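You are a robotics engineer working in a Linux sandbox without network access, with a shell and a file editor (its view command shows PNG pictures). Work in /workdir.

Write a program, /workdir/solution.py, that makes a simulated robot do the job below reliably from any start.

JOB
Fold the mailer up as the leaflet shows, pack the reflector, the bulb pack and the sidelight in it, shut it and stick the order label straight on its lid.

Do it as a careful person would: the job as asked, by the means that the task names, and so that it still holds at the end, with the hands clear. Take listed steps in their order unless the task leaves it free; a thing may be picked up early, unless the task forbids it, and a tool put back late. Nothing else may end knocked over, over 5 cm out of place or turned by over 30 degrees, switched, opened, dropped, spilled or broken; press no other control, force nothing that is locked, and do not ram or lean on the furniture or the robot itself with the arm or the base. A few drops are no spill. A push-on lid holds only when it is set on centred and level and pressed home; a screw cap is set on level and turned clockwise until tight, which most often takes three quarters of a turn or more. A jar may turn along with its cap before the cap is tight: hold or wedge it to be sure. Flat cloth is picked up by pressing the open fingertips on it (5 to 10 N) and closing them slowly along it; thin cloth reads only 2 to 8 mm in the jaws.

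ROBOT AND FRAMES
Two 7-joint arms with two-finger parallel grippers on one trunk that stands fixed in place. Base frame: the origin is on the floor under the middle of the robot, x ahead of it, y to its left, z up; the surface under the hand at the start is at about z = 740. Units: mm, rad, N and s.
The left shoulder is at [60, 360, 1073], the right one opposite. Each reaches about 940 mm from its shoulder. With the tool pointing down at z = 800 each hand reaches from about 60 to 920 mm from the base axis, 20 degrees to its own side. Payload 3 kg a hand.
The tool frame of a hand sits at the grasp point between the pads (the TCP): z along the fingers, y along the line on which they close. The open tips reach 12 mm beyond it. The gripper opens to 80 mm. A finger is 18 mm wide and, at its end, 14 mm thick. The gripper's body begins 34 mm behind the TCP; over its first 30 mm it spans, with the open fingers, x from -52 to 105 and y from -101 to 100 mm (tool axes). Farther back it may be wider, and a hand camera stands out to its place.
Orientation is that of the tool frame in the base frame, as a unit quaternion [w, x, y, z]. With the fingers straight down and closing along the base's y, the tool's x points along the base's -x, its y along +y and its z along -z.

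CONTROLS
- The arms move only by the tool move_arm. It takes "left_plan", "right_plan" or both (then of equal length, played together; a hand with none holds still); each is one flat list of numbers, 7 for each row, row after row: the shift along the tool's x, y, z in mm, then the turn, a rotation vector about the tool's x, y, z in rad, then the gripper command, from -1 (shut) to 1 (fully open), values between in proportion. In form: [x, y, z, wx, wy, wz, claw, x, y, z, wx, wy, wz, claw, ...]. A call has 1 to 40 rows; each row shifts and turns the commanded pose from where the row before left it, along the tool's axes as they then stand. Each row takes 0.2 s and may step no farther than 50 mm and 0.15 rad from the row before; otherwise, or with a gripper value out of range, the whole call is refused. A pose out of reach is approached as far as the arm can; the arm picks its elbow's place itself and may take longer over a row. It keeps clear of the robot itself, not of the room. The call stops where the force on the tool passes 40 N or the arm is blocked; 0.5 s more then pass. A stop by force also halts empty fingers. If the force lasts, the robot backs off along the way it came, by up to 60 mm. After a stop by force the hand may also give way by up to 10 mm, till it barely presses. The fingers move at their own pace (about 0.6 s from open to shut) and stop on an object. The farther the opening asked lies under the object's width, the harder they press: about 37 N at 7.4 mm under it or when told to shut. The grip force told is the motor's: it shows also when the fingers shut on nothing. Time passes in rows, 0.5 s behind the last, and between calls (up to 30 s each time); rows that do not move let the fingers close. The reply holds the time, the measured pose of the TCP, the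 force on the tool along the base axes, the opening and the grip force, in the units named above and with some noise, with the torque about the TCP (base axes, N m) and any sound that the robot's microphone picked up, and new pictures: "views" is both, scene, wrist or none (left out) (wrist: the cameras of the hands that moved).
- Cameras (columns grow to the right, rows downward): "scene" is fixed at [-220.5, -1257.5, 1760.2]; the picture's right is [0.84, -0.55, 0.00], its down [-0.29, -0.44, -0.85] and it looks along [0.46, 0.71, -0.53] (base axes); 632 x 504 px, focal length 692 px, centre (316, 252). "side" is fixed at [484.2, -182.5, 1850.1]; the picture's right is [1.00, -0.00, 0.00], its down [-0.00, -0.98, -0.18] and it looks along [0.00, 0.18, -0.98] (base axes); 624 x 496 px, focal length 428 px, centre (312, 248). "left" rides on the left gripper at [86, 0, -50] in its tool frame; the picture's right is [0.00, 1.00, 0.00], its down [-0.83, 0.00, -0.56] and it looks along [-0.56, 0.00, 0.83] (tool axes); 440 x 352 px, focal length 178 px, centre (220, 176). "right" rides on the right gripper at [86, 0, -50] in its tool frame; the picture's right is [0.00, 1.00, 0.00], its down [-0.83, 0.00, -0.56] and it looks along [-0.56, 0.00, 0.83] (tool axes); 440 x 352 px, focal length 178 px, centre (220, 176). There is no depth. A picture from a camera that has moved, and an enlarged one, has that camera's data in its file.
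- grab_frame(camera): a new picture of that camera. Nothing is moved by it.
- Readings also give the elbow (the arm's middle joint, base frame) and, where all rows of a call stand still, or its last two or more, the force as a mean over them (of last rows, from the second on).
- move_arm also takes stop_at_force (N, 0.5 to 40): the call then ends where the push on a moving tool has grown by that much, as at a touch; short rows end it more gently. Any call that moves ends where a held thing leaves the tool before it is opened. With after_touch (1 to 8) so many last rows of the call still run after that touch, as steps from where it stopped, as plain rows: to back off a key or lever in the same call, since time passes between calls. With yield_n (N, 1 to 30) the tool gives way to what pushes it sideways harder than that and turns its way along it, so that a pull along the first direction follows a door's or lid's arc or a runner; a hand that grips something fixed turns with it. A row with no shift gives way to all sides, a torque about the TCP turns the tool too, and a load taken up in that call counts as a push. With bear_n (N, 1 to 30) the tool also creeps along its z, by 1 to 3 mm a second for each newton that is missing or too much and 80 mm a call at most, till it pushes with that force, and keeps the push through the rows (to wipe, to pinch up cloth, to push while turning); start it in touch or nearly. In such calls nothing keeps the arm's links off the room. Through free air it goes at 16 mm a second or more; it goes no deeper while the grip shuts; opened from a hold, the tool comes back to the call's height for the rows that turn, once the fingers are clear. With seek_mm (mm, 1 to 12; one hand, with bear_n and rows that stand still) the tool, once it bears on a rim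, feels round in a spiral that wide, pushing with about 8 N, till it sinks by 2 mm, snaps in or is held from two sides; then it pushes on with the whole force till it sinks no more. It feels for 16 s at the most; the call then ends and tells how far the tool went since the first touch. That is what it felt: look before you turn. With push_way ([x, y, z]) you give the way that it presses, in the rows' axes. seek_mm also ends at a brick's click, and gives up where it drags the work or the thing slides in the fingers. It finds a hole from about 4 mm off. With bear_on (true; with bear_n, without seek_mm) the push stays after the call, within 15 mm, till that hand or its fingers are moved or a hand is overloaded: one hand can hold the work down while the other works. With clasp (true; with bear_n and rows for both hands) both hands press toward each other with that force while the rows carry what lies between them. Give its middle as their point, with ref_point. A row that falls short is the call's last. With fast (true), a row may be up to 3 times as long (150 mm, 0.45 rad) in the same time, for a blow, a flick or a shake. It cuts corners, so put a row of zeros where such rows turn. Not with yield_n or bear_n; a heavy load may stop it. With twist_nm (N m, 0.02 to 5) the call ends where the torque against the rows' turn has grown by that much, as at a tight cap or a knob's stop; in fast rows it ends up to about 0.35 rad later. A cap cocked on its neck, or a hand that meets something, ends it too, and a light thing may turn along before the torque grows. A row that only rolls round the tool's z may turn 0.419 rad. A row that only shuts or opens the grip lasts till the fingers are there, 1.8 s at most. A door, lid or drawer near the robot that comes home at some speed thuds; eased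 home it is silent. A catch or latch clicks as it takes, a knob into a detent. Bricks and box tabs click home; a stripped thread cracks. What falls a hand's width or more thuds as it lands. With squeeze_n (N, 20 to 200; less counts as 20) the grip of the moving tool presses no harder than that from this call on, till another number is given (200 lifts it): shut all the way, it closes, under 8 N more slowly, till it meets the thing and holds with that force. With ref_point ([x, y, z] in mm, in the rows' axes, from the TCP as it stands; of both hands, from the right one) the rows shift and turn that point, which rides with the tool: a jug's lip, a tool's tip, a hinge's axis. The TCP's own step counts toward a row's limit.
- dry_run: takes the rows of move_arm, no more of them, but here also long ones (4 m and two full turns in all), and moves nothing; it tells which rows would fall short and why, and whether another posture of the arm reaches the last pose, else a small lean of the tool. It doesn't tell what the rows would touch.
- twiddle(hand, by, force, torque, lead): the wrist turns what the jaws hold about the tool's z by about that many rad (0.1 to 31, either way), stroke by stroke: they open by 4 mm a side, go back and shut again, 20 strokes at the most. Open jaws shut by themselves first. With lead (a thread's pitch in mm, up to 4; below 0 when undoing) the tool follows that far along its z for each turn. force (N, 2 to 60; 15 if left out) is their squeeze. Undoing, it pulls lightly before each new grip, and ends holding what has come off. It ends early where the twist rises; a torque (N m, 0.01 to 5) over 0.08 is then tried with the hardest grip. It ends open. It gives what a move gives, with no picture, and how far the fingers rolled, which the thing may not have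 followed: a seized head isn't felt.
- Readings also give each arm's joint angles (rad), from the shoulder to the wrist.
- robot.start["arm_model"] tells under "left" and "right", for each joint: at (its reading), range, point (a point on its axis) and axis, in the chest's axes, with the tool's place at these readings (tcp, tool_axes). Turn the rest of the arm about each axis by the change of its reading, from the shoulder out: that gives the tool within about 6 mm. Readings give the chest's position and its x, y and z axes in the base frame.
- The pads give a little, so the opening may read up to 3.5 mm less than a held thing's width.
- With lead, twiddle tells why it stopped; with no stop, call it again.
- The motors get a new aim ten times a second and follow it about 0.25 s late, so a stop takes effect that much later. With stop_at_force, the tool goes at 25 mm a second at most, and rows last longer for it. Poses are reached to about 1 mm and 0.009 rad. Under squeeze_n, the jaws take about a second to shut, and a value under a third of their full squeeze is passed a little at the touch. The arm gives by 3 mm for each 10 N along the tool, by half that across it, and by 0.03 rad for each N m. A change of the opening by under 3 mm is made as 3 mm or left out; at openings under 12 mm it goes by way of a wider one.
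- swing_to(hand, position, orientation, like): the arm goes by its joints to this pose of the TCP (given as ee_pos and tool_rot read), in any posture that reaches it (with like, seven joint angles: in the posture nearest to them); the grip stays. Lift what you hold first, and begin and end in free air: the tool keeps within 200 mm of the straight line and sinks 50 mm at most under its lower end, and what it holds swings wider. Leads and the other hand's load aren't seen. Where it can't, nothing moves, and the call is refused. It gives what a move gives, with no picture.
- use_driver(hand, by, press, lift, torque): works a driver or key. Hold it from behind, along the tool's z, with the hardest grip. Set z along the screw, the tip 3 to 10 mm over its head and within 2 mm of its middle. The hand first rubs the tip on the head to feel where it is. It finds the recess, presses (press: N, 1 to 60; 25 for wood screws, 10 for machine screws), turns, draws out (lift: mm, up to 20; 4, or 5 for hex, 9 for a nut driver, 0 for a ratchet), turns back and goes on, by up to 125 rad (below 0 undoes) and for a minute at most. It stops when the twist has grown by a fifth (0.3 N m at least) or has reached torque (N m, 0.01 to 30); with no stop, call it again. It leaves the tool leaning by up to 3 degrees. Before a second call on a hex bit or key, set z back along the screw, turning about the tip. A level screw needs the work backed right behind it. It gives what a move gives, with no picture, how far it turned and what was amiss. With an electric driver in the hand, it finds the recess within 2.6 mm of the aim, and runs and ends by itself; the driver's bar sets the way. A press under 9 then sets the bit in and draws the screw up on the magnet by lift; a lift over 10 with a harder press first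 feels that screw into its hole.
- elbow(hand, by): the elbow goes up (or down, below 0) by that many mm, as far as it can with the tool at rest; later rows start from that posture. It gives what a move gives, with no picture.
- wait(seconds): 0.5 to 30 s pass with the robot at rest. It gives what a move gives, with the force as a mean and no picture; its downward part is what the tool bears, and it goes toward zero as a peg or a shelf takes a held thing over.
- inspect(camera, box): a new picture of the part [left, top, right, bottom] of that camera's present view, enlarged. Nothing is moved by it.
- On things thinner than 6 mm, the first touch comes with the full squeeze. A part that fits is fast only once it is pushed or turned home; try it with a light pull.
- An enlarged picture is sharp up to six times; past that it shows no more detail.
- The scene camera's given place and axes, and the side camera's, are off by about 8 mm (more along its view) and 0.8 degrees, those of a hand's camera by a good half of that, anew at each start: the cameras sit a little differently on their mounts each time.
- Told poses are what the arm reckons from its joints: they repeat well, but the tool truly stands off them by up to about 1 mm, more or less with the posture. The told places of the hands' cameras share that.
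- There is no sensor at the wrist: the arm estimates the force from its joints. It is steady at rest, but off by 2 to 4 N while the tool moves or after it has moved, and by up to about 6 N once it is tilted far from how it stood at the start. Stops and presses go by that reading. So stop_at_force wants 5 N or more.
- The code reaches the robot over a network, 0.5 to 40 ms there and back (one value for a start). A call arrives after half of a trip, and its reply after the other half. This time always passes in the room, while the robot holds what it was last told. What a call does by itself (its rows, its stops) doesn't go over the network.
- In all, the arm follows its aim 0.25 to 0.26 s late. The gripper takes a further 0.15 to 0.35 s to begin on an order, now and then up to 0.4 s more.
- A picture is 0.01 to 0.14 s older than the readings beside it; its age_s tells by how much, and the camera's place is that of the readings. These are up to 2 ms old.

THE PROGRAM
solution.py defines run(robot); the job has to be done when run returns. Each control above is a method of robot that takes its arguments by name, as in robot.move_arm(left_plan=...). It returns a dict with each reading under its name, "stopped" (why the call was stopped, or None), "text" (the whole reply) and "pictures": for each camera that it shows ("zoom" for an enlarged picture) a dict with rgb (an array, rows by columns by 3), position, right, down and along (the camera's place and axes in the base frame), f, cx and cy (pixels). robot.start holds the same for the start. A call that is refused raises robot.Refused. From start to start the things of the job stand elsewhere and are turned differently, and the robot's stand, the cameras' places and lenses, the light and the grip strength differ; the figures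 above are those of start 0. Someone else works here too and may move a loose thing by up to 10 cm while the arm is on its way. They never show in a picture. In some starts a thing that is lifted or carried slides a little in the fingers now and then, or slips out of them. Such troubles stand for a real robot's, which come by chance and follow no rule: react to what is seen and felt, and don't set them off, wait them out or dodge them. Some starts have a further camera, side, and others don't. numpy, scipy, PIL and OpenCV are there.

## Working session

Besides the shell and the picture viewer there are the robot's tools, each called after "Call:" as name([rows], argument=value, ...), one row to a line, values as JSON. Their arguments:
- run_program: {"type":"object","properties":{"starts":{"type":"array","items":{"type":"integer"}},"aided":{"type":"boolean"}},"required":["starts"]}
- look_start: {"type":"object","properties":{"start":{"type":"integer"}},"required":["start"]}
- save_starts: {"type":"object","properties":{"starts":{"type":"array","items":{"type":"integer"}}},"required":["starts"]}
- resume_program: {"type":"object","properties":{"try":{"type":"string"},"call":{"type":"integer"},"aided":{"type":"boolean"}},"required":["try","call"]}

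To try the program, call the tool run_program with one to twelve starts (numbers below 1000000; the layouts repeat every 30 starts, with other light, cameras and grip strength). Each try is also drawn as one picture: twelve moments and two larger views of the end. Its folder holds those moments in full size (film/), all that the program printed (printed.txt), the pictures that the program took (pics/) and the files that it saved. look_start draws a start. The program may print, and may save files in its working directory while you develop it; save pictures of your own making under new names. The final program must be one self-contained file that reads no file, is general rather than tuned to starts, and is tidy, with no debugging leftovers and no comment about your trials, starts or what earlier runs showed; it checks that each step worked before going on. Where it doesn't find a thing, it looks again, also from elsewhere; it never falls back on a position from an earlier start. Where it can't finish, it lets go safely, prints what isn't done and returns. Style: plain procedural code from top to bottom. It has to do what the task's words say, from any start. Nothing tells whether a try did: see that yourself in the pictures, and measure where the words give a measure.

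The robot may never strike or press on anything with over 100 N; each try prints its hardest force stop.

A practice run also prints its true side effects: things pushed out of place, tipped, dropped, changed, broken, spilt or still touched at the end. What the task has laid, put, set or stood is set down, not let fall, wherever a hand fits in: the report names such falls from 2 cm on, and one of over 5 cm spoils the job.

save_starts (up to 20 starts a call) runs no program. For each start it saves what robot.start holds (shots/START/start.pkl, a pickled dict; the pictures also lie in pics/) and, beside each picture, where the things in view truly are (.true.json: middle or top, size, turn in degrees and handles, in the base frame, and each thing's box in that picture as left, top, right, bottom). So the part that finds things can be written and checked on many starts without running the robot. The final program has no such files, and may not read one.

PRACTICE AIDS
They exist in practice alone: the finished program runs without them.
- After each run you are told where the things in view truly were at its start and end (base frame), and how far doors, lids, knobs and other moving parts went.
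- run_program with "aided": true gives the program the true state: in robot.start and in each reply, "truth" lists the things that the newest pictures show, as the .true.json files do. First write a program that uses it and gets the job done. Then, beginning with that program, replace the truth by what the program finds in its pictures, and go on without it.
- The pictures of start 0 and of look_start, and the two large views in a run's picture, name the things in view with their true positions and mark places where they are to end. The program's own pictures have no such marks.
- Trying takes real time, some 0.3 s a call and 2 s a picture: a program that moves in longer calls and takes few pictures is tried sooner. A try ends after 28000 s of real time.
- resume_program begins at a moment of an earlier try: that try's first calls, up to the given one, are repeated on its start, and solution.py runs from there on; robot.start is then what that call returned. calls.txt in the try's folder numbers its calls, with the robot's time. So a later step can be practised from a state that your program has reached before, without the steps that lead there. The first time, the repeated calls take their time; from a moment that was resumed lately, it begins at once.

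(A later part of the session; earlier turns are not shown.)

Call:
run_program(starts=[65,73,74,77,78,79,81,95,64,69,71])

```text
start 65: the program ran to its end; ended at 917 s after 430 calls; force stops 0; side effects: none; picture: runs/102_start65/film.png
truly, at the start (base frame, mm): mailer middle [736.0, -32.0, 741.0], turned 77.0 degrees; reflector middle [559.0, 216.0, 748.0], turned -66.0 degrees; mailer inside top [732.0, -31.0, 743.0], turned 77.0 degrees; bulb pack middle [654.0, 229.0, 748.0], turned -29.0 degrees; sidelight middle [648.0, 339.0, 748.0], turned -18.0 degrees; order label middle [519.0, -300.0, 816.0], turned -99.0 degrees; mailer left lid wing middle [553.0, -93.0, 741.0], turned to 0.0 degrees (shut 90.0, open 0.0); label feeder middle [573.0, -308.0, 777.0], turned -99.0 degrees; mailer left back ear middle [632.0, -119.0, 741.0], turned to 0.0 degrees (shut 90.0, open 0.0); mailer lid middle [576.0, 5.0, 741.0], turned to -0.0 degrees (shut 90.0, open 0.0); mailer left wall top middle [701.0, -183.0, 741.0], turned to -0.0 degrees (shut 90.0, open 0.0); mailer left inner wall middle [694.0, -216.0, 741.0], turned to -0.0 degrees (shut 90.0, open 0.0); mailer left outer wall middle [709.0, -149.0, 741.0], turned to -0.0 degrees (shut 90.0, open 0.0); mailer tuck flap middle [500.0, 22.0, 741.0], turned to -0.0 degrees (shut 90.0, open 0.0); mailer back wall middle [655.0, -14.0, 741.0], turned to -0.0 degrees (shut 90.0, open 0.0); mailer left front ear middle [791.0, -155.0, 741.0], turned to -0.0 degrees (shut 90.0, open 0.0)
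truly, at the end (base frame, mm): mailer middle [573.0, 155.0, 741.0], turned -90.0 degrees; reflector middle [578.0, 200.0, 751.0], turned -1.0 degrees; mailer inside top [577.0, 155.0, 743.0], turned -90.0 degrees; bulb pack middle [580.0, 119.0, 751.0], turned 0.0 degrees; sidelight middle [579.0, 163.0, 751.0], turned -2.0 degrees; order label middle [571.0, 136.0, 804.0], turned -90.0 degrees; label feeder middle [573.0, -308.0, 777.0], turned -99.0 degrees; mailer right wall top middle [573.0, 69.0, 805.0], turned to 88.8 degrees (shut 90.0, open 0.0); mailer left wall top middle [573.0, 240.0, 804.0], turned to 94.0 degrees (shut 90.0, open 0.0); mailer right front ear middle [543.0, 70.0, 772.0], turned to 89.4 degrees (shut 90.0, open 0.0); mailer left front ear middle [544.0, 240.0, 772.0], turned to 89.4 degrees (shut 90.0, open 0.0); mailer right outer wall middle [573.0, 66.0, 773.0], turned to 89.6 degrees (shut 90.0, open 0.0); mailer left outer wall middle [573.0, 243.0, 773.0], turned to 89.6 degrees (shut 90.0, open 0.0); mailer right lid wing middle [574.0, 78.0, 779.0], turned to 89.9 degrees (shut 90.0, open 0.0); mailer right inner wall middle [573.0, 73.0, 774.0], turned to 90.6 degrees (shut 90.0, open 0.0); mailer left lid wing middle [575.0, 231.0, 779.0], turned to 91.7 degrees (shut 90.0, open 0.0)
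truly, parts that move: mailer left lid wing turns from 90 (shut) to 0 (open) degrees: 0 at the start, 0 to 157 on the way, 91.7 at the end; mailer left back ear turns from 90 (shut) to 0 (open) degrees: 0 at the start, -3.7 to 138.2 on the way, 89.5 at the end; mailer lid turns from 90 (shut) to 0 (open) degrees: -0 at the start, -0 to 91.5 on the way, 91.5 at the end; mailer left wall top turns from 90 (shut) to 0 (open) degrees: -0 at the start, -0.3 to 98 on the way, 94 at the end; mailer left inner wall turns from 90 (shut) to 0 (open) degrees: -0 at the start, -0 to 119.6 on the way, 85.3 at the end; mailer left outer wall turns from 90 (shut) to 0 (open) degrees: -0 at the start, -0.2 to 90.5 on the way, 89.6 at the end; mailer tuck flap turns from 90 (shut) to 0 (open) degrees: -0 at the start, -0.1 to 117.2 on the way, 88.1 at the end; mailer back wall turns from 90 (shut) to 0 (open) degrees: -0 at the start, -0 to 137.3 on the way, 91 at the end
Done: finding the things
Done: making room
Done: the front wall
Done: the back wall
Done: the right ears
Done: the left ears
Done: the left side wall
Done: the right side wall
Done: packing the reflector
Done: packing the bulb pack
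Done: packing the sidelight
Done: the left wing
Done: the right wing
Done: shutting the lid
Done: the label

start 73: the program ran to its end; ended at 968 s after 466 calls; force stops 2, the hardest at 40 N; side effects: none; picture: runs/102_start73/film.png
truly, at the start (base frame, mm): mailer middle [638.0, -58.0, 741.0], turned -180.0 degrees; reflector middle [595.0, 225.0, 748.0], turned 28.0 degrees; mailer inside top [638.0, -62.0, 743.0], turned -180.0 degrees; bulb pack middle [730.0, 257.0, 748.0], turned -164.0 degrees; sidelight middle [542.0, 378.0, 748.0], turned 48.0 degrees; order label middle [521.0, -472.0, 816.0], turned -78.0 degrees; mailer lid middle [638.0, -222.0, 741.0], turned to -0.0 degrees (shut 90.0, open 0.0); mailer back wall middle [638.0, -141.0, 741.0], turned to -0.0 degrees (shut 90.0, open 0.0); mailer right lid wing middle [538.0, -222.0, 741.0], turned to 0.0 degrees (shut 90.0, open 0.0); mailer right back ear middle [531.0, -140.0, 741.0], turned to 0.0 degrees (shut 90.0, open 0.0); mailer tuck flap middle [638.0, -300.0, 741.0], turned to -0.0 degrees (shut 90.0, open 0.0); mailer left lid wing middle [738.0, -222.0, 741.0], turned to 0.0 degrees (shut 90.0, open 0.0); mailer right outer wall middle [518.0, -58.0, 741.0], turned to -0.0 degrees (shut 90.0, open 0.0); mailer left back ear middle [746.0, -139.0, 741.0], turned to 0.0 degrees (shut 90.0, open 0.0); mailer right wall top middle [483.0, -58.0, 741.0], turned to -0.0 degrees (shut 90.0, open 0.0); mailer right inner wall middle [449.0, -58.0, 741.0], turned to -0.0 degrees (shut 90.0, open 0.0)
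truly, at the end (base frame, mm): mailer middle [521.0, 9.0, 741.0], turned -86.0 degrees; reflector middle [523.0, 56.0, 751.0], turned 4.0 degrees; mailer inside top [525.0, 10.0, 743.0], turned -86.0 degrees; bulb pack middle [533.0, -26.0, 751.0], turned -176.0 degrees; order label middle [523.0, -11.0, 804.0], turned -86.0 degrees; label feeder middle [574.0, -461.0, 777.0], turned -78.0 degrees; mailer right wall top middle [527.0, -76.0, 804.0], turned to 94.0 degrees (shut 90.0, open 0.0); mailer left wall top middle [515.0, 94.0, 804.0], turned to 94.1 degrees (shut 90.0, open 0.0); mailer right outer wall middle [527.0, -79.0, 773.0], turned to 89.6 degrees (shut 90.0, open 0.0); mailer left outer wall middle [515.0, 98.0, 773.0], turned to 89.6 degrees (shut 90.0, open 0.0); mailer right front ear middle [498.0, -78.0, 772.0], turned to 89.4 degrees (shut 90.0, open 0.0); mailer right lid wing middle [528.0, -68.0, 779.0], turned to 89.1 degrees (shut 90.0, open 0.0); mailer left front ear middle [486.0, 92.0, 772.0], turned to 89.4 degrees (shut 90.0, open 0.0); mailer right inner wall middle [527.0, -72.0, 773.0], turned to 85.3 degrees (shut 90.0, open 0.0); mailer left inner wall middle [516.0, 90.0, 773.0], turned to 85.2 degrees (shut 90.0, open 0.0); mailer left lid wing middle [518.0, 85.0, 779.0], turned to 93.3 degrees (shut 90.0, open 0.0)
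truly, parts that move: mailer lid turns from 90 (shut) to 0 (open) degrees: -0 at the start, -3 to 91.5 on the way, 91.5 at the end; mailer back wall turns from 90 (shut) to 0 (open) degrees: -0 at the start, -0 to 140.2 on the way, 91.1 at the end; mailer right lid wing turns from 90 (shut) to 0 (open) degrees: 0 at the start, 0 to 153.7 on the way, 89.1 at the end; mailer right back ear turns from 90 (shut) to 0 (open) degrees: 0 at the start, -8.2 to 140.1 on the way, 89.5 at the end; mailer tuck flap turns from 90 (shut) to 0 (open) degrees: -0 at the start, -0 to 118.7 on the way, 88.1 at the end; mailer left lid wing turns from 90 (shut) to 0 (open) degrees: 0 at the start, -0.2 to 156.9 on the way, 93.3 at the end; mailer right outer wall turns from 90 (shut) to 0 (open) degrees: -0 at the start, -0 to 90.4 on the way, 89.6 at the end; mailer left back ear turns from 90 (shut) to 0 (open) degrees: 0 at the start, -8.2 to 140.8 on the way, 89.5 at the end
Done: finding the things
Done: making room
Trouble in move_both: the arm met something
Trouble in move_both: the arm met something
Done: the front wall
Done: the back wall
Done: the right ears
Done: the left ears
Done: the left side wall
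Done: the right side wall
Done: packing the reflector
Done: packing the bulb pack
Done: packing the sidelight
Done: the left wing
Done: the right wing
Done: shutting the lid
Done: the label

start 74: the program ran to its end; ended at 856 s after 394 calls; force stops 0; side effects: none; picture: runs/102_start74/film.png
truly, at the start (base frame, mm): mailer middle [422.0, -136.0, 741.0], turned 14.0 degrees; reflector middle [491.0, 263.0, 748.0], turned -117.0 degrees; mailer inside top [421.0, -132.0, 743.0], turned 14.0 degrees; bulb pack middle [568.0, 80.0, 748.0], turned 176.0 degrees; sidelight middle [398.0, 197.0, 748.0], turned -158.0 degrees; order label middle [354.0, -568.0, 816.0], turned -75.0 degrees; mailer front wall middle [441.0, -216.0, 741.0], turned to 0.0 degrees (shut 90.0, open 0.0); mailer right front ear middle [546.0, -190.0, 741.0], turned to -0.0 degrees (shut 90.0, open 0.0); label feeder middle [406.0, -554.0, 777.0], turned -75.0 degrees; mailer left front ear middle [337.0, -241.0, 741.0], turned to -0.0 degrees (shut 90.0, open 0.0); mailer right outer wall middle [538.0, -108.0, 741.0], turned to -0.0 degrees (shut 90.0, open 0.0); mailer right wall top middle [572.0, -99.0, 741.0], turned to -0.0 degrees (shut 90.0, open 0.0); mailer right lid wing middle [480.0, 47.0, 741.0], turned to 0.0 degrees (shut 90.0, open 0.0); mailer right inner wall middle [605.0, -91.0, 741.0], turned to -0.0 degrees (shut 90.0, open 0.0); mailer left outer wall middle [305.0, -165.0, 741.0], turned to -0.0 degrees (shut 90.0, open 0.0); mailer right back ear middle [507.0, -31.0, 741.0], turned to 0.0 degrees (shut 90.0, open 0.0)
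truly, at the end (base frame, mm): mailer middle [501.0, 9.0, 741.0], turned -88.0 degrees; reflector middle [504.0, 55.0, 751.0], turned 1.0 degrees; mailer inside top [505.0, 9.0, 743.0], turned -88.0 degrees; bulb pack middle [510.0, -28.0, 751.0], turned -178.0 degrees; sidelight middle [507.0, 16.0, 751.0], turned 179.0 degrees; order label middle [502.0, -12.0, 804.0], turned -89.0 degrees; mailer right wall top middle [504.0, -76.0, 804.0], turned to 93.2 degrees (shut 90.0, open 0.0); mailer left wall top middle [498.0, 94.0, 804.0], turned to 94.8 degrees (shut 90.0, open 0.0); label feeder middle [406.0, -554.0, 777.0], turned -75.0 degrees; mailer right outer wall middle [504.0, -80.0, 773.0], turned to 89.6 degrees (shut 90.0, open 0.0); mailer left outer wall middle [498.0, 97.0, 773.0], turned to 89.6 degrees (shut 90.0, open 0.0); mailer right front ear middle [475.0, -77.0, 772.0], turned to 89.4 degrees (shut 90.0, open 0.0); mailer right lid wing middle [505.0, -68.0, 779.0], turned to 90.0 degrees (shut 90.0, open 0.0); mailer right inner wall middle [504.0, -73.0, 773.0], turned to 86.2 degrees (shut 90.0, open 0.0); mailer left front ear middle [469.0, 93.0, 772.0], turned to 89.4 degrees (shut 90.0, open 0.0); mailer left lid wing middle [500.0, 85.0, 779.0], turned to 93.0 degrees (shut 90.0, open 0.0)
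truly, parts that move: mailer front wall turns from 90 (shut) to 0 (open) degrees: 0 at the start, -0.1 to 144.3 on the way, 89.3 at the end; mailer right front ear turns from 90 (shut) to 0 (open) degrees: -0 at the start, -21.8 to 156.2 on the way, 89.4 at the end; mailer left front ear turns from 90 (shut) to 0 (open) degrees: -0 at the start, -21.8 to 153.9 on the way, 89.4 at the end; mailer right outer wall turns from 90 (shut) to 0 (open) degrees: -0 at the start, -0 to 90.4 on the way, 89.6 at the end; mailer right wall top turns from 90 (shut) to 0 (open) degrees: -0 at the start, -0 to 98.5 on the way, 93.2 at the end; mailer right lid wing turns from 90 (shut) to 0 (open) degrees: 0 at the start, -0.6 to 151.7 on the way, 90 at the end; mailer right inner wall turns from 90 (shut) to 0 (open) degrees: -0 at the start, -0 to 119.2 on the way, 86.2 at the end; mailer left outer wall turns from 90 (shut) to 0 (open) degrees: -0 at the start, -5.2 to 90.5 on the way, 89.6 at the end
Done: finding the things
Done: making room
Done: the front wall
Done: the back wall
Done: the right ears
Done: the left ears
Done: the left side wall
Done: the right side wall
Done: packing the reflector
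Done: packing the bulb pack
Done: packing the sidelight
Done: the left wing
Done: the right wing
Done: shutting the lid
Done: the label

start 77: the program ran to its end; ended at 1001 s after 474 calls; force stops 2, the hardest at 40 N; side effects: none; picture: runs/102_start77/film.png
truly, at the start (base frame, mm): mailer middle [355.0, 33.0, 741.0], turned -78.0 degrees; reflector middle [494.0, 385.0, 748.0], turned -25.0 degrees; mailer inside top [359.0, 34.0, 743.0], turned -78.0 degrees; bulb pack middle [648.0, 320.0, 748.0], turned 54.0 degrees; sidelight middle [544.0, 220.0, 748.0], turned -54.0 degrees; order label middle [474.0, -350.0, 816.0], turned -71.0 degrees; mailer right lid wing middle [537.0, -31.0, 741.0], turned to 0.0 degrees (shut 90.0, open 0.0); mailer right back ear middle [457.0, -55.0, 741.0], turned to 0.0 degrees (shut 90.0, open 0.0); mailer right wall top middle [387.0, -119.0, 741.0], turned to -0.0 degrees (shut 90.0, open 0.0); mailer right inner wall middle [394.0, -152.0, 741.0], turned to -0.0 degrees (shut 90.0, open 0.0); mailer right outer wall middle [380.0, -85.0, 741.0], turned to -0.0 degrees (shut 90.0, open 0.0); mailer lid middle [516.0, 67.0, 741.0], turned to -0.0 degrees (shut 90.0, open 0.0); mailer back wall middle [436.0, 50.0, 741.0], turned to -0.0 degrees (shut 90.0, open 0.0); label feeder middle [525.0, -332.0, 777.0], turned -71.0 degrees; mailer tuck flap middle [592.0, 83.0, 741.0], turned to -0.0 degrees (shut 90.0, open 0.0); mailer right front ear middle [298.0, -89.0, 741.0], turned to -0.0 degrees (shut 90.0, open 0.0)
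truly, at the end (base frame, mm): mailer middle [492.0, 134.0, 741.0], turned -89.0 degrees; reflector middle [495.0, 180.0, 751.0], turned -1.0 degrees; mailer inside top [496.0, 134.0, 743.0], turned -89.0 degrees; bulb pack middle [498.0, 97.0, 751.0], turned 1.0 degrees; sidelight middle [498.0, 141.0, 751.0], turned -1.0 degrees; order label middle [492.0, 113.0, 804.0], turned -89.0 degrees; label feeder middle [525.0, -332.0, 777.0], turned -71.0 degrees; mailer left wall top middle [490.0, 219.0, 804.0], turned to 94.8 degrees (shut 90.0, open 0.0); mailer right wall top middle [493.0, 48.0, 805.0], turned to 89.3 degrees (shut 90.0, open 0.0); mailer left outer wall middle [490.0, 222.0, 773.0], turned to 89.6 degrees (shut 90.0, open 0.0); mailer right outer wall middle [493.0, 45.0, 773.0], turned to 89.6 degrees (shut 90.0, open 0.0); mailer left lid wing middle [492.0, 210.0, 779.0], turned to 91.9 degrees (shut 90.0, open 0.0); mailer left back ear middle [518.0, 219.0, 771.0], turned to 89.5 degrees (shut 90.0, open 0.0); mailer left front ear middle [461.0, 218.0, 772.0], turned to 89.4 degrees (shut 90.0, open 0.0); mailer left inner wall middle [490.0, 215.0, 773.0], turned to 84.5 degrees (shut 90.0, open 0.0); mailer right lid wing middle [495.0, 56.0, 779.0], turned to 89.1 degrees (shut 90.0, open 0.0)
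truly, parts that move: mailer right lid wing turns from 90 (shut) to 0 (open) degrees: 0 at the start, 0 to 149.1 on the way, 89.1 at the end; mailer right back ear turns from 90 (shut) to 0 (open) degrees: 0 at the start, -7.4 to 140.4 on the way, 89.5 at the end; mailer right wall top turns from 90 (shut) to 0 (open) degrees: -0 at the start, -0 to 98.2 on the way, 89.3 at the end; mailer right inner wall turns from 90 (shut) to 0 (open) degrees: -0 at the start, -0 to 116.5 on the way, 90 at the end; mailer right outer wall turns from 90 (shut) to 0 (open) degrees: -0 at the start, -0 to 90.4 on the way, 89.6 at the end; mailer lid turns from 90 (shut) to 0 (open) degrees: -0 at the start, -1.4 to 91.5 on the way, 91.5 at the end; mailer back wall turns from 90 (shut) to 0 (open) degrees: -0 at the start, -0 to 139.8 on the way, 91.1 at the end; mailer tuck flap turns from 90 (shut) to 0 (open) degrees: -0 at the start, -0 to 118.3 on the way, 88.1 at the end
Done: finding the things
Done: making room
Trouble in move_both: the arm met something
Done: the front wall
Done: the back wall
Done: the right ears
Done: the left ears
Done: the left side wall
Done: the right side wall
Done: packing the reflector
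Done: packing the bulb pack
Done: packing the sidelight
Done: the left wing
Done: the right wing
Done: shutting the lid
Done: the label

start 78: the program ran to its end; ended at 928 s after 428 calls; force stops 0; side effects: none; picture: runs/102_start78/film.png
truly, at the start (base frame, mm): mailer middle [429.0, -202.0, 741.0], turned -112.0 degrees; reflector middle [427.0, 118.0, 748.0], turned -20.0 degrees; mailer inside top [433.0, -204.0, 743.0], turned -112.0 degrees; bulb pack middle [483.0, 233.0, 748.0], turned -99.0 degrees; sidelight middle [592.0, 110.0, 748.0], turned -41.0 degrees; order label middle [542.0, -474.0, 816.0], turned -70.0 degrees; mailer right back ear middle [465.0, -332.0, 741.0], turned to 0.0 degrees (shut 90.0, open 0.0); mailer right outer wall middle [384.0, -314.0, 741.0], turned to -0.0 degrees (shut 90.0, open 0.0); mailer right wall top middle [372.0, -346.0, 741.0], turned to -0.0 degrees (shut 90.0, open 0.0); mailer right inner wall middle [359.0, -378.0, 741.0], turned to -0.0 degrees (shut 90.0, open 0.0); mailer right lid wing middle [544.0, -356.0, 741.0], turned to 0.0 degrees (shut 90.0, open 0.0); mailer back wall middle [506.0, -233.0, 741.0], turned to -0.0 degrees (shut 90.0, open 0.0); mailer right front ear middle [313.0, -272.0, 741.0], turned to -0.0 degrees (shut 90.0, open 0.0); label feeder middle [592.0, -455.0, 777.0], turned -70.0 degrees; leaflet middle [827.0, -40.0, 873.0], turned -74.0 degrees; mailer lid middle [582.0, -264.0, 741.0], turned to -0.0 degrees (shut 90.0, open 0.0)
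truly, at the end (base frame, mm): mailer middle [501.0, 12.0, 741.0], turned -89.0 degrees; reflector middle [504.0, 57.0, 751.0], turned 0.0 degrees; mailer inside top [505.0, 12.0, 743.0], turned -89.0 degrees; bulb pack middle [510.0, -25.0, 751.0], turned 1.0 degrees; sidelight middle [508.0, 19.0, 751.0], turned 0.0 degrees; order label middle [501.0, -8.0, 804.0], turned -89.0 degrees; label feeder middle [592.0, -455.0, 777.0], turned -70.0 degrees; mailer right wall top middle [503.0, -73.0, 805.0], turned to 88.5 degrees (shut 90.0, open 0.0); mailer left wall top middle [499.0, 97.0, 804.0], turned to 92.2 degrees (shut 90.0, open 0.0); mailer right outer wall middle [503.0, -77.0, 773.0], turned to 89.6 degrees (shut 90.0, open 0.0); mailer left outer wall middle [499.0, 100.0, 773.0], turned to 89.6 degrees (shut 90.0, open 0.0); mailer right front ear middle [473.0, -74.0, 772.0], turned to 89.4 degrees (shut 90.0, open 0.0); mailer right lid wing middle [504.0, -65.0, 779.0], turned to 89.5 degrees (shut 90.0, open 0.0); mailer right inner wall middle [503.0, -70.0, 774.0], turned to 90.9 degrees (shut 90.0, open 0.0); mailer left front ear middle [470.0, 96.0, 772.0], turned to 89.4 degrees (shut 90.0, open 0.0); mailer left lid wing middle [501.0, 88.0, 779.0], turned to 91.8 degrees (shut 90.0, open 0.0)
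truly, parts that move: mailer right back ear turns from 90 (shut) to 0 (open) degrees: 0 at the start, -6.9 to 138.8 on the way, 89.5 at the end; mailer right outer wall turns from 90 (shut) to 0 (open) degrees: -0 at the start, -0 to 90.4 on the way, 89.6 at the end; mailer right wall top turns from 90 (shut) to 0 (open) degrees: -0 at the start, -0 to 98.6 on the way, 88.5 at the end; mailer right inner wall turns from 90 (shut) to 0 (open) degrees: -0 at the start, -0 to 114.8 on the way, 90.9 at the end; mailer right lid wing turns from 90 (shut) to 0 (open) degrees: 0 at the start, -0.9 to 151.7 on the way, 89.5 at the end; mailer back wall turns from 90 (shut) to 0 (open) degrees: -0 at the start, -0 to 139.5 on the way, 91 at the end; mailer right front ear turns from 90 (shut) to 0 (open) degrees: -0 at the start, -21.2 to 154.5 on the way, 89.4 at the end; mailer lid turns from 90 (shut) to 0 (open) degrees: -0 at the start, -0.2 to 91.5 on the way, 91.5 at the end
Done: finding the things
Done: making room
Done: the front wall
Done: the back wall
Done: the right ears
Done: the left ears
Done: the left side wall
Done: the right side wall
Done: packing the reflector
Done: packing the bulb pack
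Done: packing the sidelight
Done: the left wing
Done: the right wing
Done: shutting the lid
Done: the label

start 79: the program ran to its end; ended at 956 s after 444 calls; force stops 2, the hardest at 40 N; side effects: none; picture: runs/102_start79/film.png
truly, at the start (base frame, mm): mailer middle [407.0, -74.0, 741.0], turned -70.0 degrees; reflector middle [372.0, 265.0, 748.0], turned -122.0 degrees; mailer inside top [411.0, -73.0, 743.0], turned -70.0 degrees; bulb pack middle [559.0, 163.0, 748.0], turned 118.0 degrees; sidelight middle [461.0, 371.0, 748.0], turned 71.0 degrees; order label middle [567.0, -335.0, 816.0], turned -122.0 degrees; mailer right lid wing middle [596.0, -112.0, 741.0], turned to 0.0 degrees (shut 90.0, open 0.0); mailer right back ear middle [520.0, -147.0, 741.0], turned to 0.0 degrees (shut 90.0, open 0.0); label feeder middle [613.0, -363.0, 777.0], turned -122.0 degrees; leaflet middle [847.0, 11.0, 873.0], turned -88.0 degrees; mailer lid middle [562.0, -18.0, 741.0], turned to -0.0 degrees (shut 90.0, open 0.0); mailer tuck flap middle [635.0, 8.0, 741.0], turned to -0.0 degrees (shut 90.0, open 0.0); mailer right wall top middle [460.0, -220.0, 741.0], turned to -0.0 degrees (shut 90.0, open 0.0); mailer right inner wall middle [471.0, -252.0, 741.0], turned to -0.0 degrees (shut 90.0, open 0.0); mailer right outer wall middle [448.0, -187.0, 741.0], turned to -0.0 degrees (shut 90.0, open 0.0); mailer back wall middle [485.0, -46.0, 741.0], turned to -0.0 degrees (shut 90.0, open 0.0)
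truly, at the end (base frame, mm): mailer middle [500.0, 117.0, 741.0], turned -89.0 degrees; reflector middle [504.0, 163.0, 751.0], turned 180.0 degrees; mailer inside top [504.0, 117.0, 743.0], turned -89.0 degrees; bulb pack middle [508.0, 80.0, 751.0], turned -179.0 degrees; sidelight middle [506.0, 124.0, 751.0], turned 180.0 degrees; order label middle [501.0, 97.0, 804.0], turned -90.0 degrees; label feeder middle [613.0, -363.0, 777.0], turned -122.0 degrees; mailer left wall top middle [499.0, 202.0, 804.0], turned to 94.9 degrees (shut 90.0, open 0.0); mailer right wall top middle [501.0, 32.0, 804.0], turned to 94.7 degrees (shut 90.0, open 0.0); mailer left outer wall middle [499.0, 206.0, 773.0], turned to 89.6 degrees (shut 90.0, open 0.0); mailer right outer wall middle [501.0, 29.0, 773.0], turned to 89.6 degrees (shut 90.0, open 0.0); mailer right front ear middle [472.0, 32.0, 772.0], turned to 89.5 degrees (shut 90.0, open 0.0); mailer right lid wing middle [503.0, 40.0, 779.0], turned to 89.0 degrees (shut 90.0, open 0.0); mailer left front ear middle [470.0, 202.0, 772.0], turned to 89.5 degrees (shut 90.0, open 0.0); mailer left lid wing middle [501.0, 194.0, 779.0], turned to 91.7 degrees (shut 90.0, open 0.0); mailer left inner wall middle [499.0, 199.0, 773.0], turned to 84.5 degrees (shut 90.0, open 0.0)
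truly, parts that move: mailer right lid wing turns from 90 (shut) to 0 (open) degrees: 0 at the start, -1.1 to 150.8 on the way, 89 at the end; mailer right back ear turns from 90 (shut) to 0 (open) degrees: 0 at the start, 0 to 136.5 on the way, 89.5 at the end; mailer lid turns from 90 (shut) to 0 (open) degrees: -0 at the start, -0.5 to 91.5 on the way, 91.5 at the end; mailer tuck flap turns from 90 (shut) to 0 (open) degrees: -0 at the start, -0.1 to 117.5 on the way, 88.1 at the end; mailer right wall top turns from 90 (shut) to 0 (open) degrees: -0 at the start, -0 to 98.2 on the way, 94.7 at the end; mailer right inner wall turns from 90 (shut) to 0 (open) degrees: -0 at the start, -0 to 111 on the way, 84.6 at the end; mailer right outer wall turns from 90 (shut) to 0 (open) degrees: -0 at the start, -0 to 90.4 on the way, 89.6 at the end; mailer back wall turns from 90 (shut) to 0 (open) degrees: -0 at the start, -0.1 to 123.4 on the way, 90.9 at the end
Done: finding the things
Done: making room
Trouble in move_both: the arm met something
Done: the front wall
Done: the back wall
Done: the right ears
Done: the left ears
Done: the left side wall
Done: the right side wall
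Done: packing the reflector
Done: packing the bulb pack
Done: packing the sidelight
Done: the left wing
Done: the right wing
Done: shutting the lid
Done: the label

start 81: the program ran to its end; ended at 1026 s after 508 calls; force stops 2, the hardest at 40 N; side effects: none; picture: runs/102_start81/film.png
truly, at the start (base frame, mm): mailer middle [462.0, -85.0, 741.0], turned -63.0 degrees; reflector middle [483.0, 263.0, 748.0], turned -73.0 degrees; mailer inside top [465.0, -83.0, 743.0], turned -63.0 degrees; bulb pack middle [727.0, 147.0, 748.0], turned 60.0 degrees; sidelight middle [587.0, 216.0, 748.0], turned 114.0 degrees; order label middle [463.0, -370.0, 816.0], turned -118.0 degrees; mailer left lid wing middle [564.0, 78.0, 741.0], turned to 0.0 degrees (shut 90.0, open 0.0); mailer left back ear middle [486.0, 48.0, 741.0], turned to 0.0 degrees (shut 90.0, open 0.0); label feeder middle [511.0, -396.0, 777.0], turned -118.0 degrees; mailer left inner wall middle [377.0, 84.0, 741.0], turned to -0.0 degrees (shut 90.0, open 0.0); mailer left wall top middle [392.0, 54.0, 741.0], turned to -0.0 degrees (shut 90.0, open 0.0); mailer right inner wall middle [546.0, -253.0, 741.0], turned to -0.0 degrees (shut 90.0, open 0.0); mailer left outer wall middle [408.0, 23.0, 741.0], turned to -0.0 degrees (shut 90.0, open 0.0); mailer right wall top middle [531.0, -223.0, 741.0], turned to -0.0 degrees (shut 90.0, open 0.0); mailer lid middle [609.0, -11.0, 741.0], turned to -0.0 degrees (shut 90.0, open 0.0); mailer tuck flap middle [678.0, 24.0, 741.0], turned to -0.0 degrees (shut 90.0, open 0.0)
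truly, at the end (base frame, mm): mailer middle [495.0, 84.0, 741.0], turned -89.0 degrees; reflector middle [498.0, 129.0, 751.0], turned 0.0 degrees; mailer inside top [499.0, 84.0, 743.0], turned -89.0 degrees; bulb pack middle [502.0, 48.0, 751.0], turned 0.0 degrees; sidelight middle [501.0, 92.0, 751.0], turned 179.0 degrees; order label middle [495.0, 64.0, 804.0], turned -89.0 degrees; label feeder middle [511.0, -395.0, 777.0], turned -118.0 degrees; mailer right wall top middle [496.0, -1.0, 805.0], turned to 88.7 degrees (shut 90.0, open 0.0); mailer left wall top middle [493.0, 169.0, 804.0], turned to 94.8 degrees (shut 90.0, open 0.0); mailer right outer wall middle [496.0, -5.0, 773.0], turned to 89.6 degrees (shut 90.0, open 0.0); mailer left outer wall middle [493.0, 173.0, 773.0], turned to 89.6 degrees (shut 90.0, open 0.0); mailer right front ear middle [467.0, -2.0, 772.0], turned to 89.4 degrees (shut 90.0, open 0.0); mailer right lid wing middle [498.0, 7.0, 779.0], turned to 89.1 degrees (shut 90.0, open 0.0); mailer right inner wall middle [496.0, 3.0, 774.0], turned to 90.6 degrees (shut 90.0, open 0.0); mailer left lid wing middle [495.0, 160.0, 779.0], turned to 91.6 degrees (shut 90.0, open 0.0); mailer left front ear middle [464.0, 169.0, 772.0], turned to 89.4 degrees (shut 90.0, open 0.0)
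truly, parts that move: mailer left lid wing turns from 90 (shut) to 0 (open) degrees: 0 at the start, 0 to 157.7 on the way, 91.6 at the end; mailer left back ear turns from 90 (shut) to 0 (open) degrees: 0 at the start, -6.3 to 137 on the way, 89.5 at the end; mailer left inner wall turns from 90 (shut) to 0 (open) degrees: -0 at the start, -0 to 111.5 on the way, 84.5 at the end; mailer left wall top turns from 90 (shut) to 0 (open) degrees: -0 at the start, -0.3 to 98 on the way, 94.8 at the end; mailer right inner wall turns from 90 (shut) to 0 (open) degrees: -0 at the start, -0 to 115.5 on the way, 90.6 at the end; mailer left outer wall turns from 90 (shut) to 0 (open) degrees: -0 at the start, -0.3 to 90.5 on the way, 89.6 at the end; mailer right wall top turns from 90 (shut) to 0 (open) degrees: -0 at the start, -0 to 99.5 on the way, 88.7 at the end; mailer lid turns from 90 (shut) to 0 (open) degrees: -0 at the start, -0 to 91.5 on the way, 91.5 at the end
Done: finding the things
Done: making room
Trouble in move_both: the arm met something
Trouble in move_both: the arm met something
Done: the front wall
Done: the back wall
Done: the right ears
Done: the left ears
Done: the left side wall
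Done: the right side wall
Done: packing the reflector
Done: packing the bulb pack
Done: packing the sidelight
Done: the left wing
Done: the right wing
Done: shutting the lid
Done: the label

start 95: the program ran to its end; ended at 905 s after 427 calls; force stops 0; side effects: none; picture: runs/102_start95/film.png
truly, at the start (base frame, mm): mailer middle [736.0, -32.0, 741.0], turned 77.0 degrees; reflector middle [559.0, 216.0, 748.0], turned -66.0 degrees; mailer inside top [732.0, -31.0, 743.0], turned 77.0 degrees; bulb pack middle [654.0, 229.0, 748.0], turned -29.0 degrees; sidelight middle [648.0, 339.0, 748.0], turned -18.0 degrees; order label middle [519.0, -300.0, 816.0], turned -99.0 degrees; label feeder middle [573.0, -308.0, 777.0], turned -99.0 degrees; mailer left inner wall middle [694.0, -216.0, 741.0], turned to -0.0 degrees (shut 90.0, open 0.0); mailer right lid wing middle [598.0, 102.0, 741.0], turned to 0.0 degrees (shut 90.0, open 0.0); mailer left wall top middle [701.0, -183.0, 741.0], turned to -0.0 degrees (shut 90.0, open 0.0); mailer left back ear middle [632.0, -119.0, 741.0], turned to 0.0 degrees (shut 90.0, open 0.0); mailer left outer wall middle [709.0, -149.0, 741.0], turned to -0.0 degrees (shut 90.0, open 0.0); mailer tuck flap middle [500.0, 22.0, 741.0], turned to -0.0 degrees (shut 90.0, open 0.0); mailer left lid wing middle [553.0, -93.0, 741.0], turned to 0.0 degrees (shut 90.0, open 0.0); mailer lid middle [576.0, 5.0, 741.0], turned to -0.0 degrees (shut 90.0, open 0.0); mailer right back ear middle [680.0, 91.0, 741.0], turned to 0.0 degrees (shut 90.0, open 0.0)
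truly, at the end (base frame, mm): mailer middle [563.0, 146.0, 741.0], turned -90.0 degrees; reflector middle [568.0, 191.0, 751.0], turned -1.0 degrees; bulb pack middle [571.0, 109.0, 751.0], turned 0.0 degrees; sidelight middle [570.0, 152.0, 751.0], turned -3.0 degrees; order label middle [564.0, 125.0, 804.0], turned -90.0 degrees; label feeder middle [573.0, -308.0, 777.0], turned -99.0 degrees; mailer left wall top middle [564.0, 232.0, 804.0], turned to 94.8 degrees (shut 90.0, open 0.0); mailer right wall top middle [562.0, 61.0, 805.0], turned to 90.1 degrees (shut 90.0, open 0.0); mailer left front ear middle [535.0, 232.0, 772.0], turned to 89.4 degrees (shut 90.0, open 0.0); mailer left outer wall middle [564.0, 235.0, 773.0], turned to 89.6 degrees (shut 90.0, open 0.0); mailer right front ear middle [533.0, 62.0, 772.0], turned to 89.4 degrees (shut 90.0, open 0.0); mailer right outer wall middle [562.0, 58.0, 773.0], turned to 89.6 degrees (shut 90.0, open 0.0); mailer left inner wall middle [564.0, 228.0, 773.0], turned to 84.5 degrees (shut 90.0, open 0.0); mailer left lid wing middle [565.0, 222.0, 779.0], turned to 93.2 degrees (shut 90.0, open 0.0); mailer right lid wing middle [564.0, 69.0, 779.0], turned to 89.2 degrees (shut 90.0, open 0.0); mailer right inner wall middle [562.0, 65.0, 774.0], turned to 89.3 degrees (shut 90.0, open 0.0)
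truly, parts that move: mailer left inner wall turns from 90 (shut) to 0 (open) degrees: -0 at the start, -0 to 112 on the way, 84.5 at the end; mailer right lid wing turns from 90 (shut) to 0 (open) degrees: 0 at the start, -0.3 to 150.9 on the way, 89.2 at the end; mailer left wall top turns from 90 (shut) to 0 (open) degrees: -0 at the start, -0.2 to 97.7 on the way, 94.8 at the end; mailer left back ear turns from 90 (shut) to 0 (open) degrees: 0 at the start, -7 to 139.3 on the way, 89.5 at the end; mailer left outer wall turns from 90 (shut) to 0 (open) degrees: -0 at the start, -3.2 to 90.5 on the way, 89.6 at the end; mailer tuck flap turns from 90 (shut) to 0 (open) degrees: -0 at the start, -0.1 to 118.2 on the way, 88.1 at the end; mailer left lid wing turns from 90 (shut) to 0 (open) degrees: 0 at the start, -0.5 to 157.1 on the way, 93.2 at the end; mailer lid turns from 90 (shut) to 0 (open) degrees: -0 at the start, -1.4 to 91.5 on the way, 91.5 at the end
Done: finding the things
Done: making room
Done: the front wall
Done: the back wall
Done: the right ears
Done: the left ears
Done: the left side wall
Done: the right side wall
Done: packing the reflector
Done: packing the bulb pack
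Done: packing the sidelight
Done: the left wing
Done: the right wing
Done: shutting the lid
Done: the label

start 64: the program ran to its end; ended at 882 s after 426 calls; force stops 0; side effects: none; picture: runs/102_start64/film.png
truly, at the start (base frame, mm): mailer middle [472.0, 40.0, 741.0], turned -111.0 degrees; reflector middle [532.0, 387.0, 748.0], turned 16.0 degrees; mailer inside top [475.0, 39.0, 743.0], turned -111.0 degrees; bulb pack middle [744.0, 193.0, 748.0], turned 160.0 degrees; sidelight middle [409.0, 261.0, 748.0], turned 97.0 degrees; order label middle [445.0, -419.0, 816.0], turned -70.0 degrees; mailer right lid wing middle [588.0, -113.0, 741.0], turned to 0.0 degrees (shut 90.0, open 0.0); mailer right back ear middle [508.0, -90.0, 741.0], turned to 0.0 degrees (shut 90.0, open 0.0); mailer lid middle [625.0, -20.0, 741.0], turned to -0.0 degrees (shut 90.0, open 0.0); mailer tuck flap middle [697.0, -48.0, 741.0], turned to -0.0 degrees (shut 90.0, open 0.0); mailer right wall top middle [415.0, -104.0, 741.0], turned to -0.0 degrees (shut 90.0, open 0.0); mailer back wall middle [549.0, 10.0, 741.0], turned to -0.0 degrees (shut 90.0, open 0.0); mailer right outer wall middle [428.0, -71.0, 741.0], turned to -0.0 degrees (shut 90.0, open 0.0); mailer left inner wall middle [541.0, 216.0, 741.0], turned to -0.0 degrees (shut 90.0, open 0.0); mailer right inner wall middle [403.0, -136.0, 741.0], turned to -0.0 degrees (shut 90.0, open 0.0); mailer left wall top middle [528.0, 184.0, 741.0], turned to -0.0 degrees (shut 90.0, open 0.0)
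truly, at the end (base frame, mm): mailer middle [496.0, 63.0, 741.0], turned -89.0 degrees; reflector middle [500.0, 108.0, 751.0], turned 2.0 degrees; mailer inside top [500.0, 63.0, 743.0], turned -89.0 degrees; bulb pack middle [506.0, 26.0, 751.0], turned -178.0 degrees; sidelight middle [504.0, 70.0, 751.0], turned 180.0 degrees; order label middle [498.0, 42.0, 804.0], turned -88.0 degrees; label feeder middle [496.0, -400.0, 777.0], turned -70.0 degrees; mailer left wall top middle [494.0, 148.0, 804.0], turned to 92.1 degrees (shut 90.0, open 0.0); mailer right wall top middle [498.0, -22.0, 805.0], turned to 88.6 degrees (shut 90.0, open 0.0); mailer left outer wall middle [494.0, 151.0, 773.0], turned to 89.6 degrees (shut 90.0, open 0.0); mailer right outer wall middle [498.0, -26.0, 773.0], turned to 89.6 degrees (shut 90.0, open 0.0); mailer right front ear middle [469.0, -23.0, 772.0], turned to 89.4 degrees (shut 90.0, open 0.0); mailer right lid wing middle [500.0, -15.0, 779.0], turned to 89.1 degrees (shut 90.0, open 0.0); mailer left front ear middle [465.0, 147.0, 772.0], turned to 89.4 degrees (shut 90.0, open 0.0); mailer left inner wall middle [494.0, 144.0, 774.0], turned to 87.2 degrees (shut 90.0, open 0.0); mailer left lid wing middle [496.0, 139.0, 779.0], turned to 92.8 degrees (shut 90.0, open 0.0)
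truly, parts that move: mailer right lid wing turns from 90 (shut) to 0 (open) degrees: 0 at the start, -0.3 to 145.1 on the way, 89.1 at the end; mailer right back ear turns from 90 (shut) to 0 (open) degrees: 0 at the start, -2.7 to 137 on the way, 89.5 at the end; mailer lid turns from 90 (shut) to 0 (open) degrees: -0 at the start, -1.9 to 91.5 on the way, 91.5 at the end; mailer tuck flap turns from 90 (shut) to 0 (open) degrees: -0 at the start, -0.1 to 118 on the way, 88.1 at the end; mailer right wall top turns from 90 (shut) to 0 (open) degrees: -0 at the start, -0 to 98.5 on the way, 88.6 at the end; mailer back wall turns from 90 (shut) to 0 (open) degrees: -0 at the start, -0 to 136.5 on the way, 91.1 at the end; mailer right outer wall turns from 90 (shut) to 0 (open) degrees: -0 at the start, -0 to 90.4 on the way, 89.6 at the end; mailer left inner wall turns from 90 (shut) to 0 (open) degrees: -0 at the start, -0 to 111.1 on the way, 87.2 at the end
Done: finding the things
Done: making room
Done: the front wall
Done: the back wall
Done: the right ears
Done: the left ears
Done: the left side wall
Done: the right side wall
Done: packing the reflector
Done: packing the bulb pack
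Done: packing the sidelight
Done: the left wing
Done: the right wing
Done: shutting the lid
Done: the label

start 69: the program ran to its end; ended at 954 s after 450 calls; force stops 0; side effects: none; picture: runs/102_start69/film.png
truly, at the start (base frame, mm): mailer middle [402.0, -63.0, 741.0], turned -112.0 degrees; reflector middle [281.0, 283.0, 748.0], turned -68.0 degrees; mailer inside top [406.0, -64.0, 743.0], turned -112.0 degrees; bulb pack middle [515.0, 328.0, 748.0], turned -128.0 degrees; sidelight middle [400.0, 285.0, 748.0], turned 153.0 degrees; order label middle [424.0, -430.0, 816.0], turned -84.0 degrees; mailer lid middle [554.0, -126.0, 741.0], turned to -0.0 degrees (shut 90.0, open 0.0); mailer right lid wing middle [516.0, -218.0, 741.0], turned to 0.0 degrees (shut 90.0, open 0.0); mailer tuck flap middle [626.0, -155.0, 741.0], turned to -0.0 degrees (shut 90.0, open 0.0); mailer back wall middle [479.0, -95.0, 741.0], turned to -0.0 degrees (shut 90.0, open 0.0); mailer right back ear middle [436.0, -193.0, 741.0], turned to 0.0 degrees (shut 90.0, open 0.0); mailer left lid wing middle [592.0, -33.0, 741.0], turned to 0.0 degrees (shut 90.0, open 0.0); leaflet middle [799.0, -65.0, 873.0], turned -90.0 degrees; mailer left back ear middle [518.0, 5.0, 741.0], turned to 0.0 degrees (shut 90.0, open 0.0); mailer right outer wall middle [356.0, -174.0, 741.0], turned to -0.0 degrees (shut 90.0, open 0.0); mailer right wall top middle [343.0, -206.0, 741.0], turned to -0.0 degrees (shut 90.0, open 0.0)
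truly, at the end (base frame, mm): mailer middle [499.0, 26.0, 741.0], turned -90.0 degrees; reflector middle [503.0, 71.0, 751.0], turned -180.0 degrees; mailer inside top [503.0, 26.0, 743.0], turned -90.0 degrees; sidelight middle [506.0, 31.0, 751.0], turned 179.0 degrees; order label middle [499.0, 6.0, 804.0], turned -90.0 degrees; label feeder middle [478.0, -424.0, 777.0], turned -84.0 degrees; mailer left wall top middle [499.0, 111.0, 804.0], turned to 94.8 degrees (shut 90.0, open 0.0); mailer right wall top middle [499.0, -60.0, 804.0], turned to 91.0 degrees (shut 90.0, open 0.0); mailer left outer wall middle [499.0, 114.0, 773.0], turned to 89.6 degrees (shut 90.0, open 0.0); mailer right outer wall middle [499.0, -63.0, 773.0], turned to 89.6 degrees (shut 90.0, open 0.0); mailer left front ear middle [470.0, 111.0, 772.0], turned to 89.4 degrees (shut 90.0, open 0.0); mailer left lid wing middle [500.0, 102.0, 780.0], turned to 91.7 degrees (shut 90.0, open 0.0); mailer right lid wing middle [500.0, -52.0, 779.0], turned to 89.0 degrees (shut 90.0, open 0.0); mailer left inner wall middle [499.0, 107.0, 773.0], turned to 84.5 degrees (shut 90.0, open 0.0); mailer right front ear middle [470.0, -60.0, 772.0], turned to 89.4 degrees (shut 90.0, open 0.0); mailer left back ear middle [527.0, 111.0, 771.0], turned to 89.5 degrees (shut 90.0, open 0.0)
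truly, parts that move: mailer lid turns from 90 (shut) to 0 (open) degrees: -0 at the start, -0 to 91.5 on the way, 91.5 at the end; mailer right lid wing turns from 90 (shut) to 0 (open) degrees: 0 at the start, 0 to 149.7 on the way, 89 at the end; mailer tuck flap turns from 90 (shut) to 0 (open) degrees: -0 at the start, -0.1 to 122.5 on the way, 88.1 at the end; mailer back wall turns from 90 (shut) to 0 (open) degrees: -0 at the start, -0 to 140.3 on the way, 90.8 at the end; mailer right back ear turns from 90 (shut) to 0 (open) degrees: 0 at the start, -8.5 to 137.7 on the way, 89.5 at the end; mailer left lid wing turns from 90 (shut) to 0 (open) degrees: 0 at the start, 0 to 157.4 on the way, 91.7 at the end; mailer left back ear turns from 90 (shut) to 0 (open) degrees: 0 at the start, -8.5 to 140 on the way, 89.5 at the end; mailer right outer wall turns from 90 (shut) to 0 (open) degrees: -0 at the start, -0 to 90.4 on the way, 89.6 at the end
Done: finding the things
Done: making room
Done: the front wall
Done: the back wall
Done: the right ears
Done: the left ears
Done: the left side wall
Done: the right side wall
Done: packing the reflector
Done: packing the bulb pack
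Done: packing the sidelight
Done: the left wing
Done: the right wing
Done: shutting the lid
Done: the label

start 71: the program ran to its end; ended at 920 s after 435 calls; force stops 0; side effects: none; picture: runs/102_start71/film.png
truly, at the start (base frame, mm): mailer middle [488.0, -59.0, 741.0], turned 74.0 degrees; reflector middle [361.0, 186.0, 748.0], turned 77.0 degrees; mailer inside top [485.0, -58.0, 743.0], turned 74.0 degrees; bulb pack middle [634.0, 265.0, 748.0], turned -27.0 degrees; sidelight middle [492.0, 321.0, 748.0], turned -120.0 degrees; order label middle [534.0, -407.0, 816.0], turned -114.0 degrees; label feeder middle [583.0, -429.0, 777.0], turned -114.0 degrees; mailer right inner wall middle [541.0, 122.0, 741.0], turned to -0.0 degrees (shut 90.0, open 0.0); mailer left front ear middle [537.0, -185.0, 741.0], turned to -0.0 degrees (shut 90.0, open 0.0); mailer right wall top middle [531.0, 90.0, 741.0], turned to -0.0 degrees (shut 90.0, open 0.0); mailer left inner wall middle [436.0, -240.0, 741.0], turned to -0.0 degrees (shut 90.0, open 0.0); mailer left wall top middle [445.0, -208.0, 741.0], turned to -0.0 degrees (shut 90.0, open 0.0); mailer left outer wall middle [455.0, -174.0, 741.0], turned to -0.0 degrees (shut 90.0, open 0.0); mailer right outer wall middle [522.0, 56.0, 741.0], turned to -0.0 degrees (shut 90.0, open 0.0); mailer front wall middle [568.0, -82.0, 741.0], turned to 0.0 degrees (shut 90.0, open 0.0); mailer right front ear middle [597.0, 22.0, 741.0], turned to -0.0 degrees (shut 90.0, open 0.0)
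truly, at the end (base frame, mm): mailer middle [499.0, 43.0, 741.0], turned -89.0 degrees; reflector middle [503.0, 88.0, 751.0], turned 180.0 degrees; mailer inside top [503.0, 43.0, 743.0], turned -89.0 degrees; bulb pack middle [507.0, 6.0, 751.0], turned 1.0 degrees; sidelight middle [506.0, 50.0, 751.0], turned 180.0 degrees; order label middle [501.0, 22.0, 804.0], turned -89.0 degrees; label feeder middle [583.0, -429.0, 777.0], turned -114.0 degrees; mailer right wall top middle [501.0, -43.0, 805.0], turned to 90.2 degrees (shut 90.0, open 0.0); mailer left wall top middle [498.0, 128.0, 805.0], turned to 87.9 degrees (shut 90.0, open 0.0); mailer right outer wall middle [501.0, -46.0, 773.0], turned to 89.6 degrees (shut 90.0, open 0.0); mailer left outer wall middle [498.0, 131.0, 773.0], turned to 89.6 degrees (shut 90.0, open 0.0); mailer right front ear middle [471.0, -43.0, 772.0], turned to 89.4 degrees (shut 90.0, open 0.0); mailer right lid wing middle [502.0, -34.0, 779.0], turned to 91.6 degrees (shut 90.0, open 0.0); mailer right inner wall middle [501.0, -39.0, 774.0], turned to 89.2 degrees (shut 90.0, open 0.0); mailer left front ear middle [468.0, 127.0, 772.0], turned to 89.4 degrees (shut 90.0, open 0.0); mailer left inner wall middle [498.0, 124.0, 774.0], turned to 91.5 degrees (shut 90.0, open 0.0)
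truly, parts that move: mailer right inner wall turns from 90 (shut) to 0 (open) degrees: -0 at the start, -0 to 117.6 on the way, 89.2 at the end; mailer left front ear turns from 90 (shut) to 0 (open) degrees: -0 at the start, -21.4 to 154.7 on the way, 89.4 at the end; mailer right wall top turns from 90 (shut) to 0 (open) degrees: -0 at the start, -0 to 98.1 on the way, 90.2 at the end; mailer left inner wall turns from 90 (shut) to 0 (open) degrees: -0 at the start, -0 to 112.2 on the way, 91.5 at the end; mailer left wall top turns from 90 (shut) to 0 (open) degrees: -0 at the start, -0.4 to 97.8 on the way, 87.9 at the end; mailer left outer wall turns from 90 (shut) to 0 (open) degrees: -0 at the start, -0 to 90.5 on the way, 89.6 at the end; mailer right outer wall turns from 90 (shut) to 0 (open) degrees: -0 at the start, -0 to 90.4 on the way, 89.6 at the end; mailer front wall turns from 90 (shut) to 0 (open) degrees: 0 at the start, 0 to 144.1 on the way, 89.3 at the end
Done: finding the things
Done: making room
Done: the front wall
Done: the back wall
Done: the right ears
Done: the left ears
Done: the left side wall
Done: the right side wall
Done: packing the reflector
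Done: packing the bulb pack
Done: packing the sidelight
Done: the left wing
Done: the right wing
Done: shutting the lid
Done: the label
```

```bash
cd /workdir && cp solution.py old/solution_102.py && cp src/all.py old/all_102.py && ls runs/102_start73 && for s in 73 77 79 81; do echo == $s; grep -n -i -B2 -A2 "stop\|force" runs/102_start$s/calls.txt | head -30 | cut -c1-250; done; head -20 runs/102_start73/calls.txt | cut -c1-200
```

```text
calls.txt
film
film.png
pics
printed.txt
solution.py
== 73
== 77
== 79
== 81
1 4.0 s move_arm
2 4.0 s grab_frame
3 4.0 s grab_frame
4 6.5 s move_arm
5 6.5 s grab_frame
6 6.6 s grab_frame
7 9.7 s move_arm
8 9.7 s grab_frame
9 9.7 s grab_frame
10 15.5 s move_arm
11 15.5 s grab_frame
12 15.5 s grab_frame
13 17.6 s move_arm
14 17.6 s grab_frame
15 17.6 s grab_frame
16 21.6 s move_arm
17 22.3 s move_arm
18 22.3 s grab_frame
19 23.5 s move_arm
20 24.8 s move_arm
```

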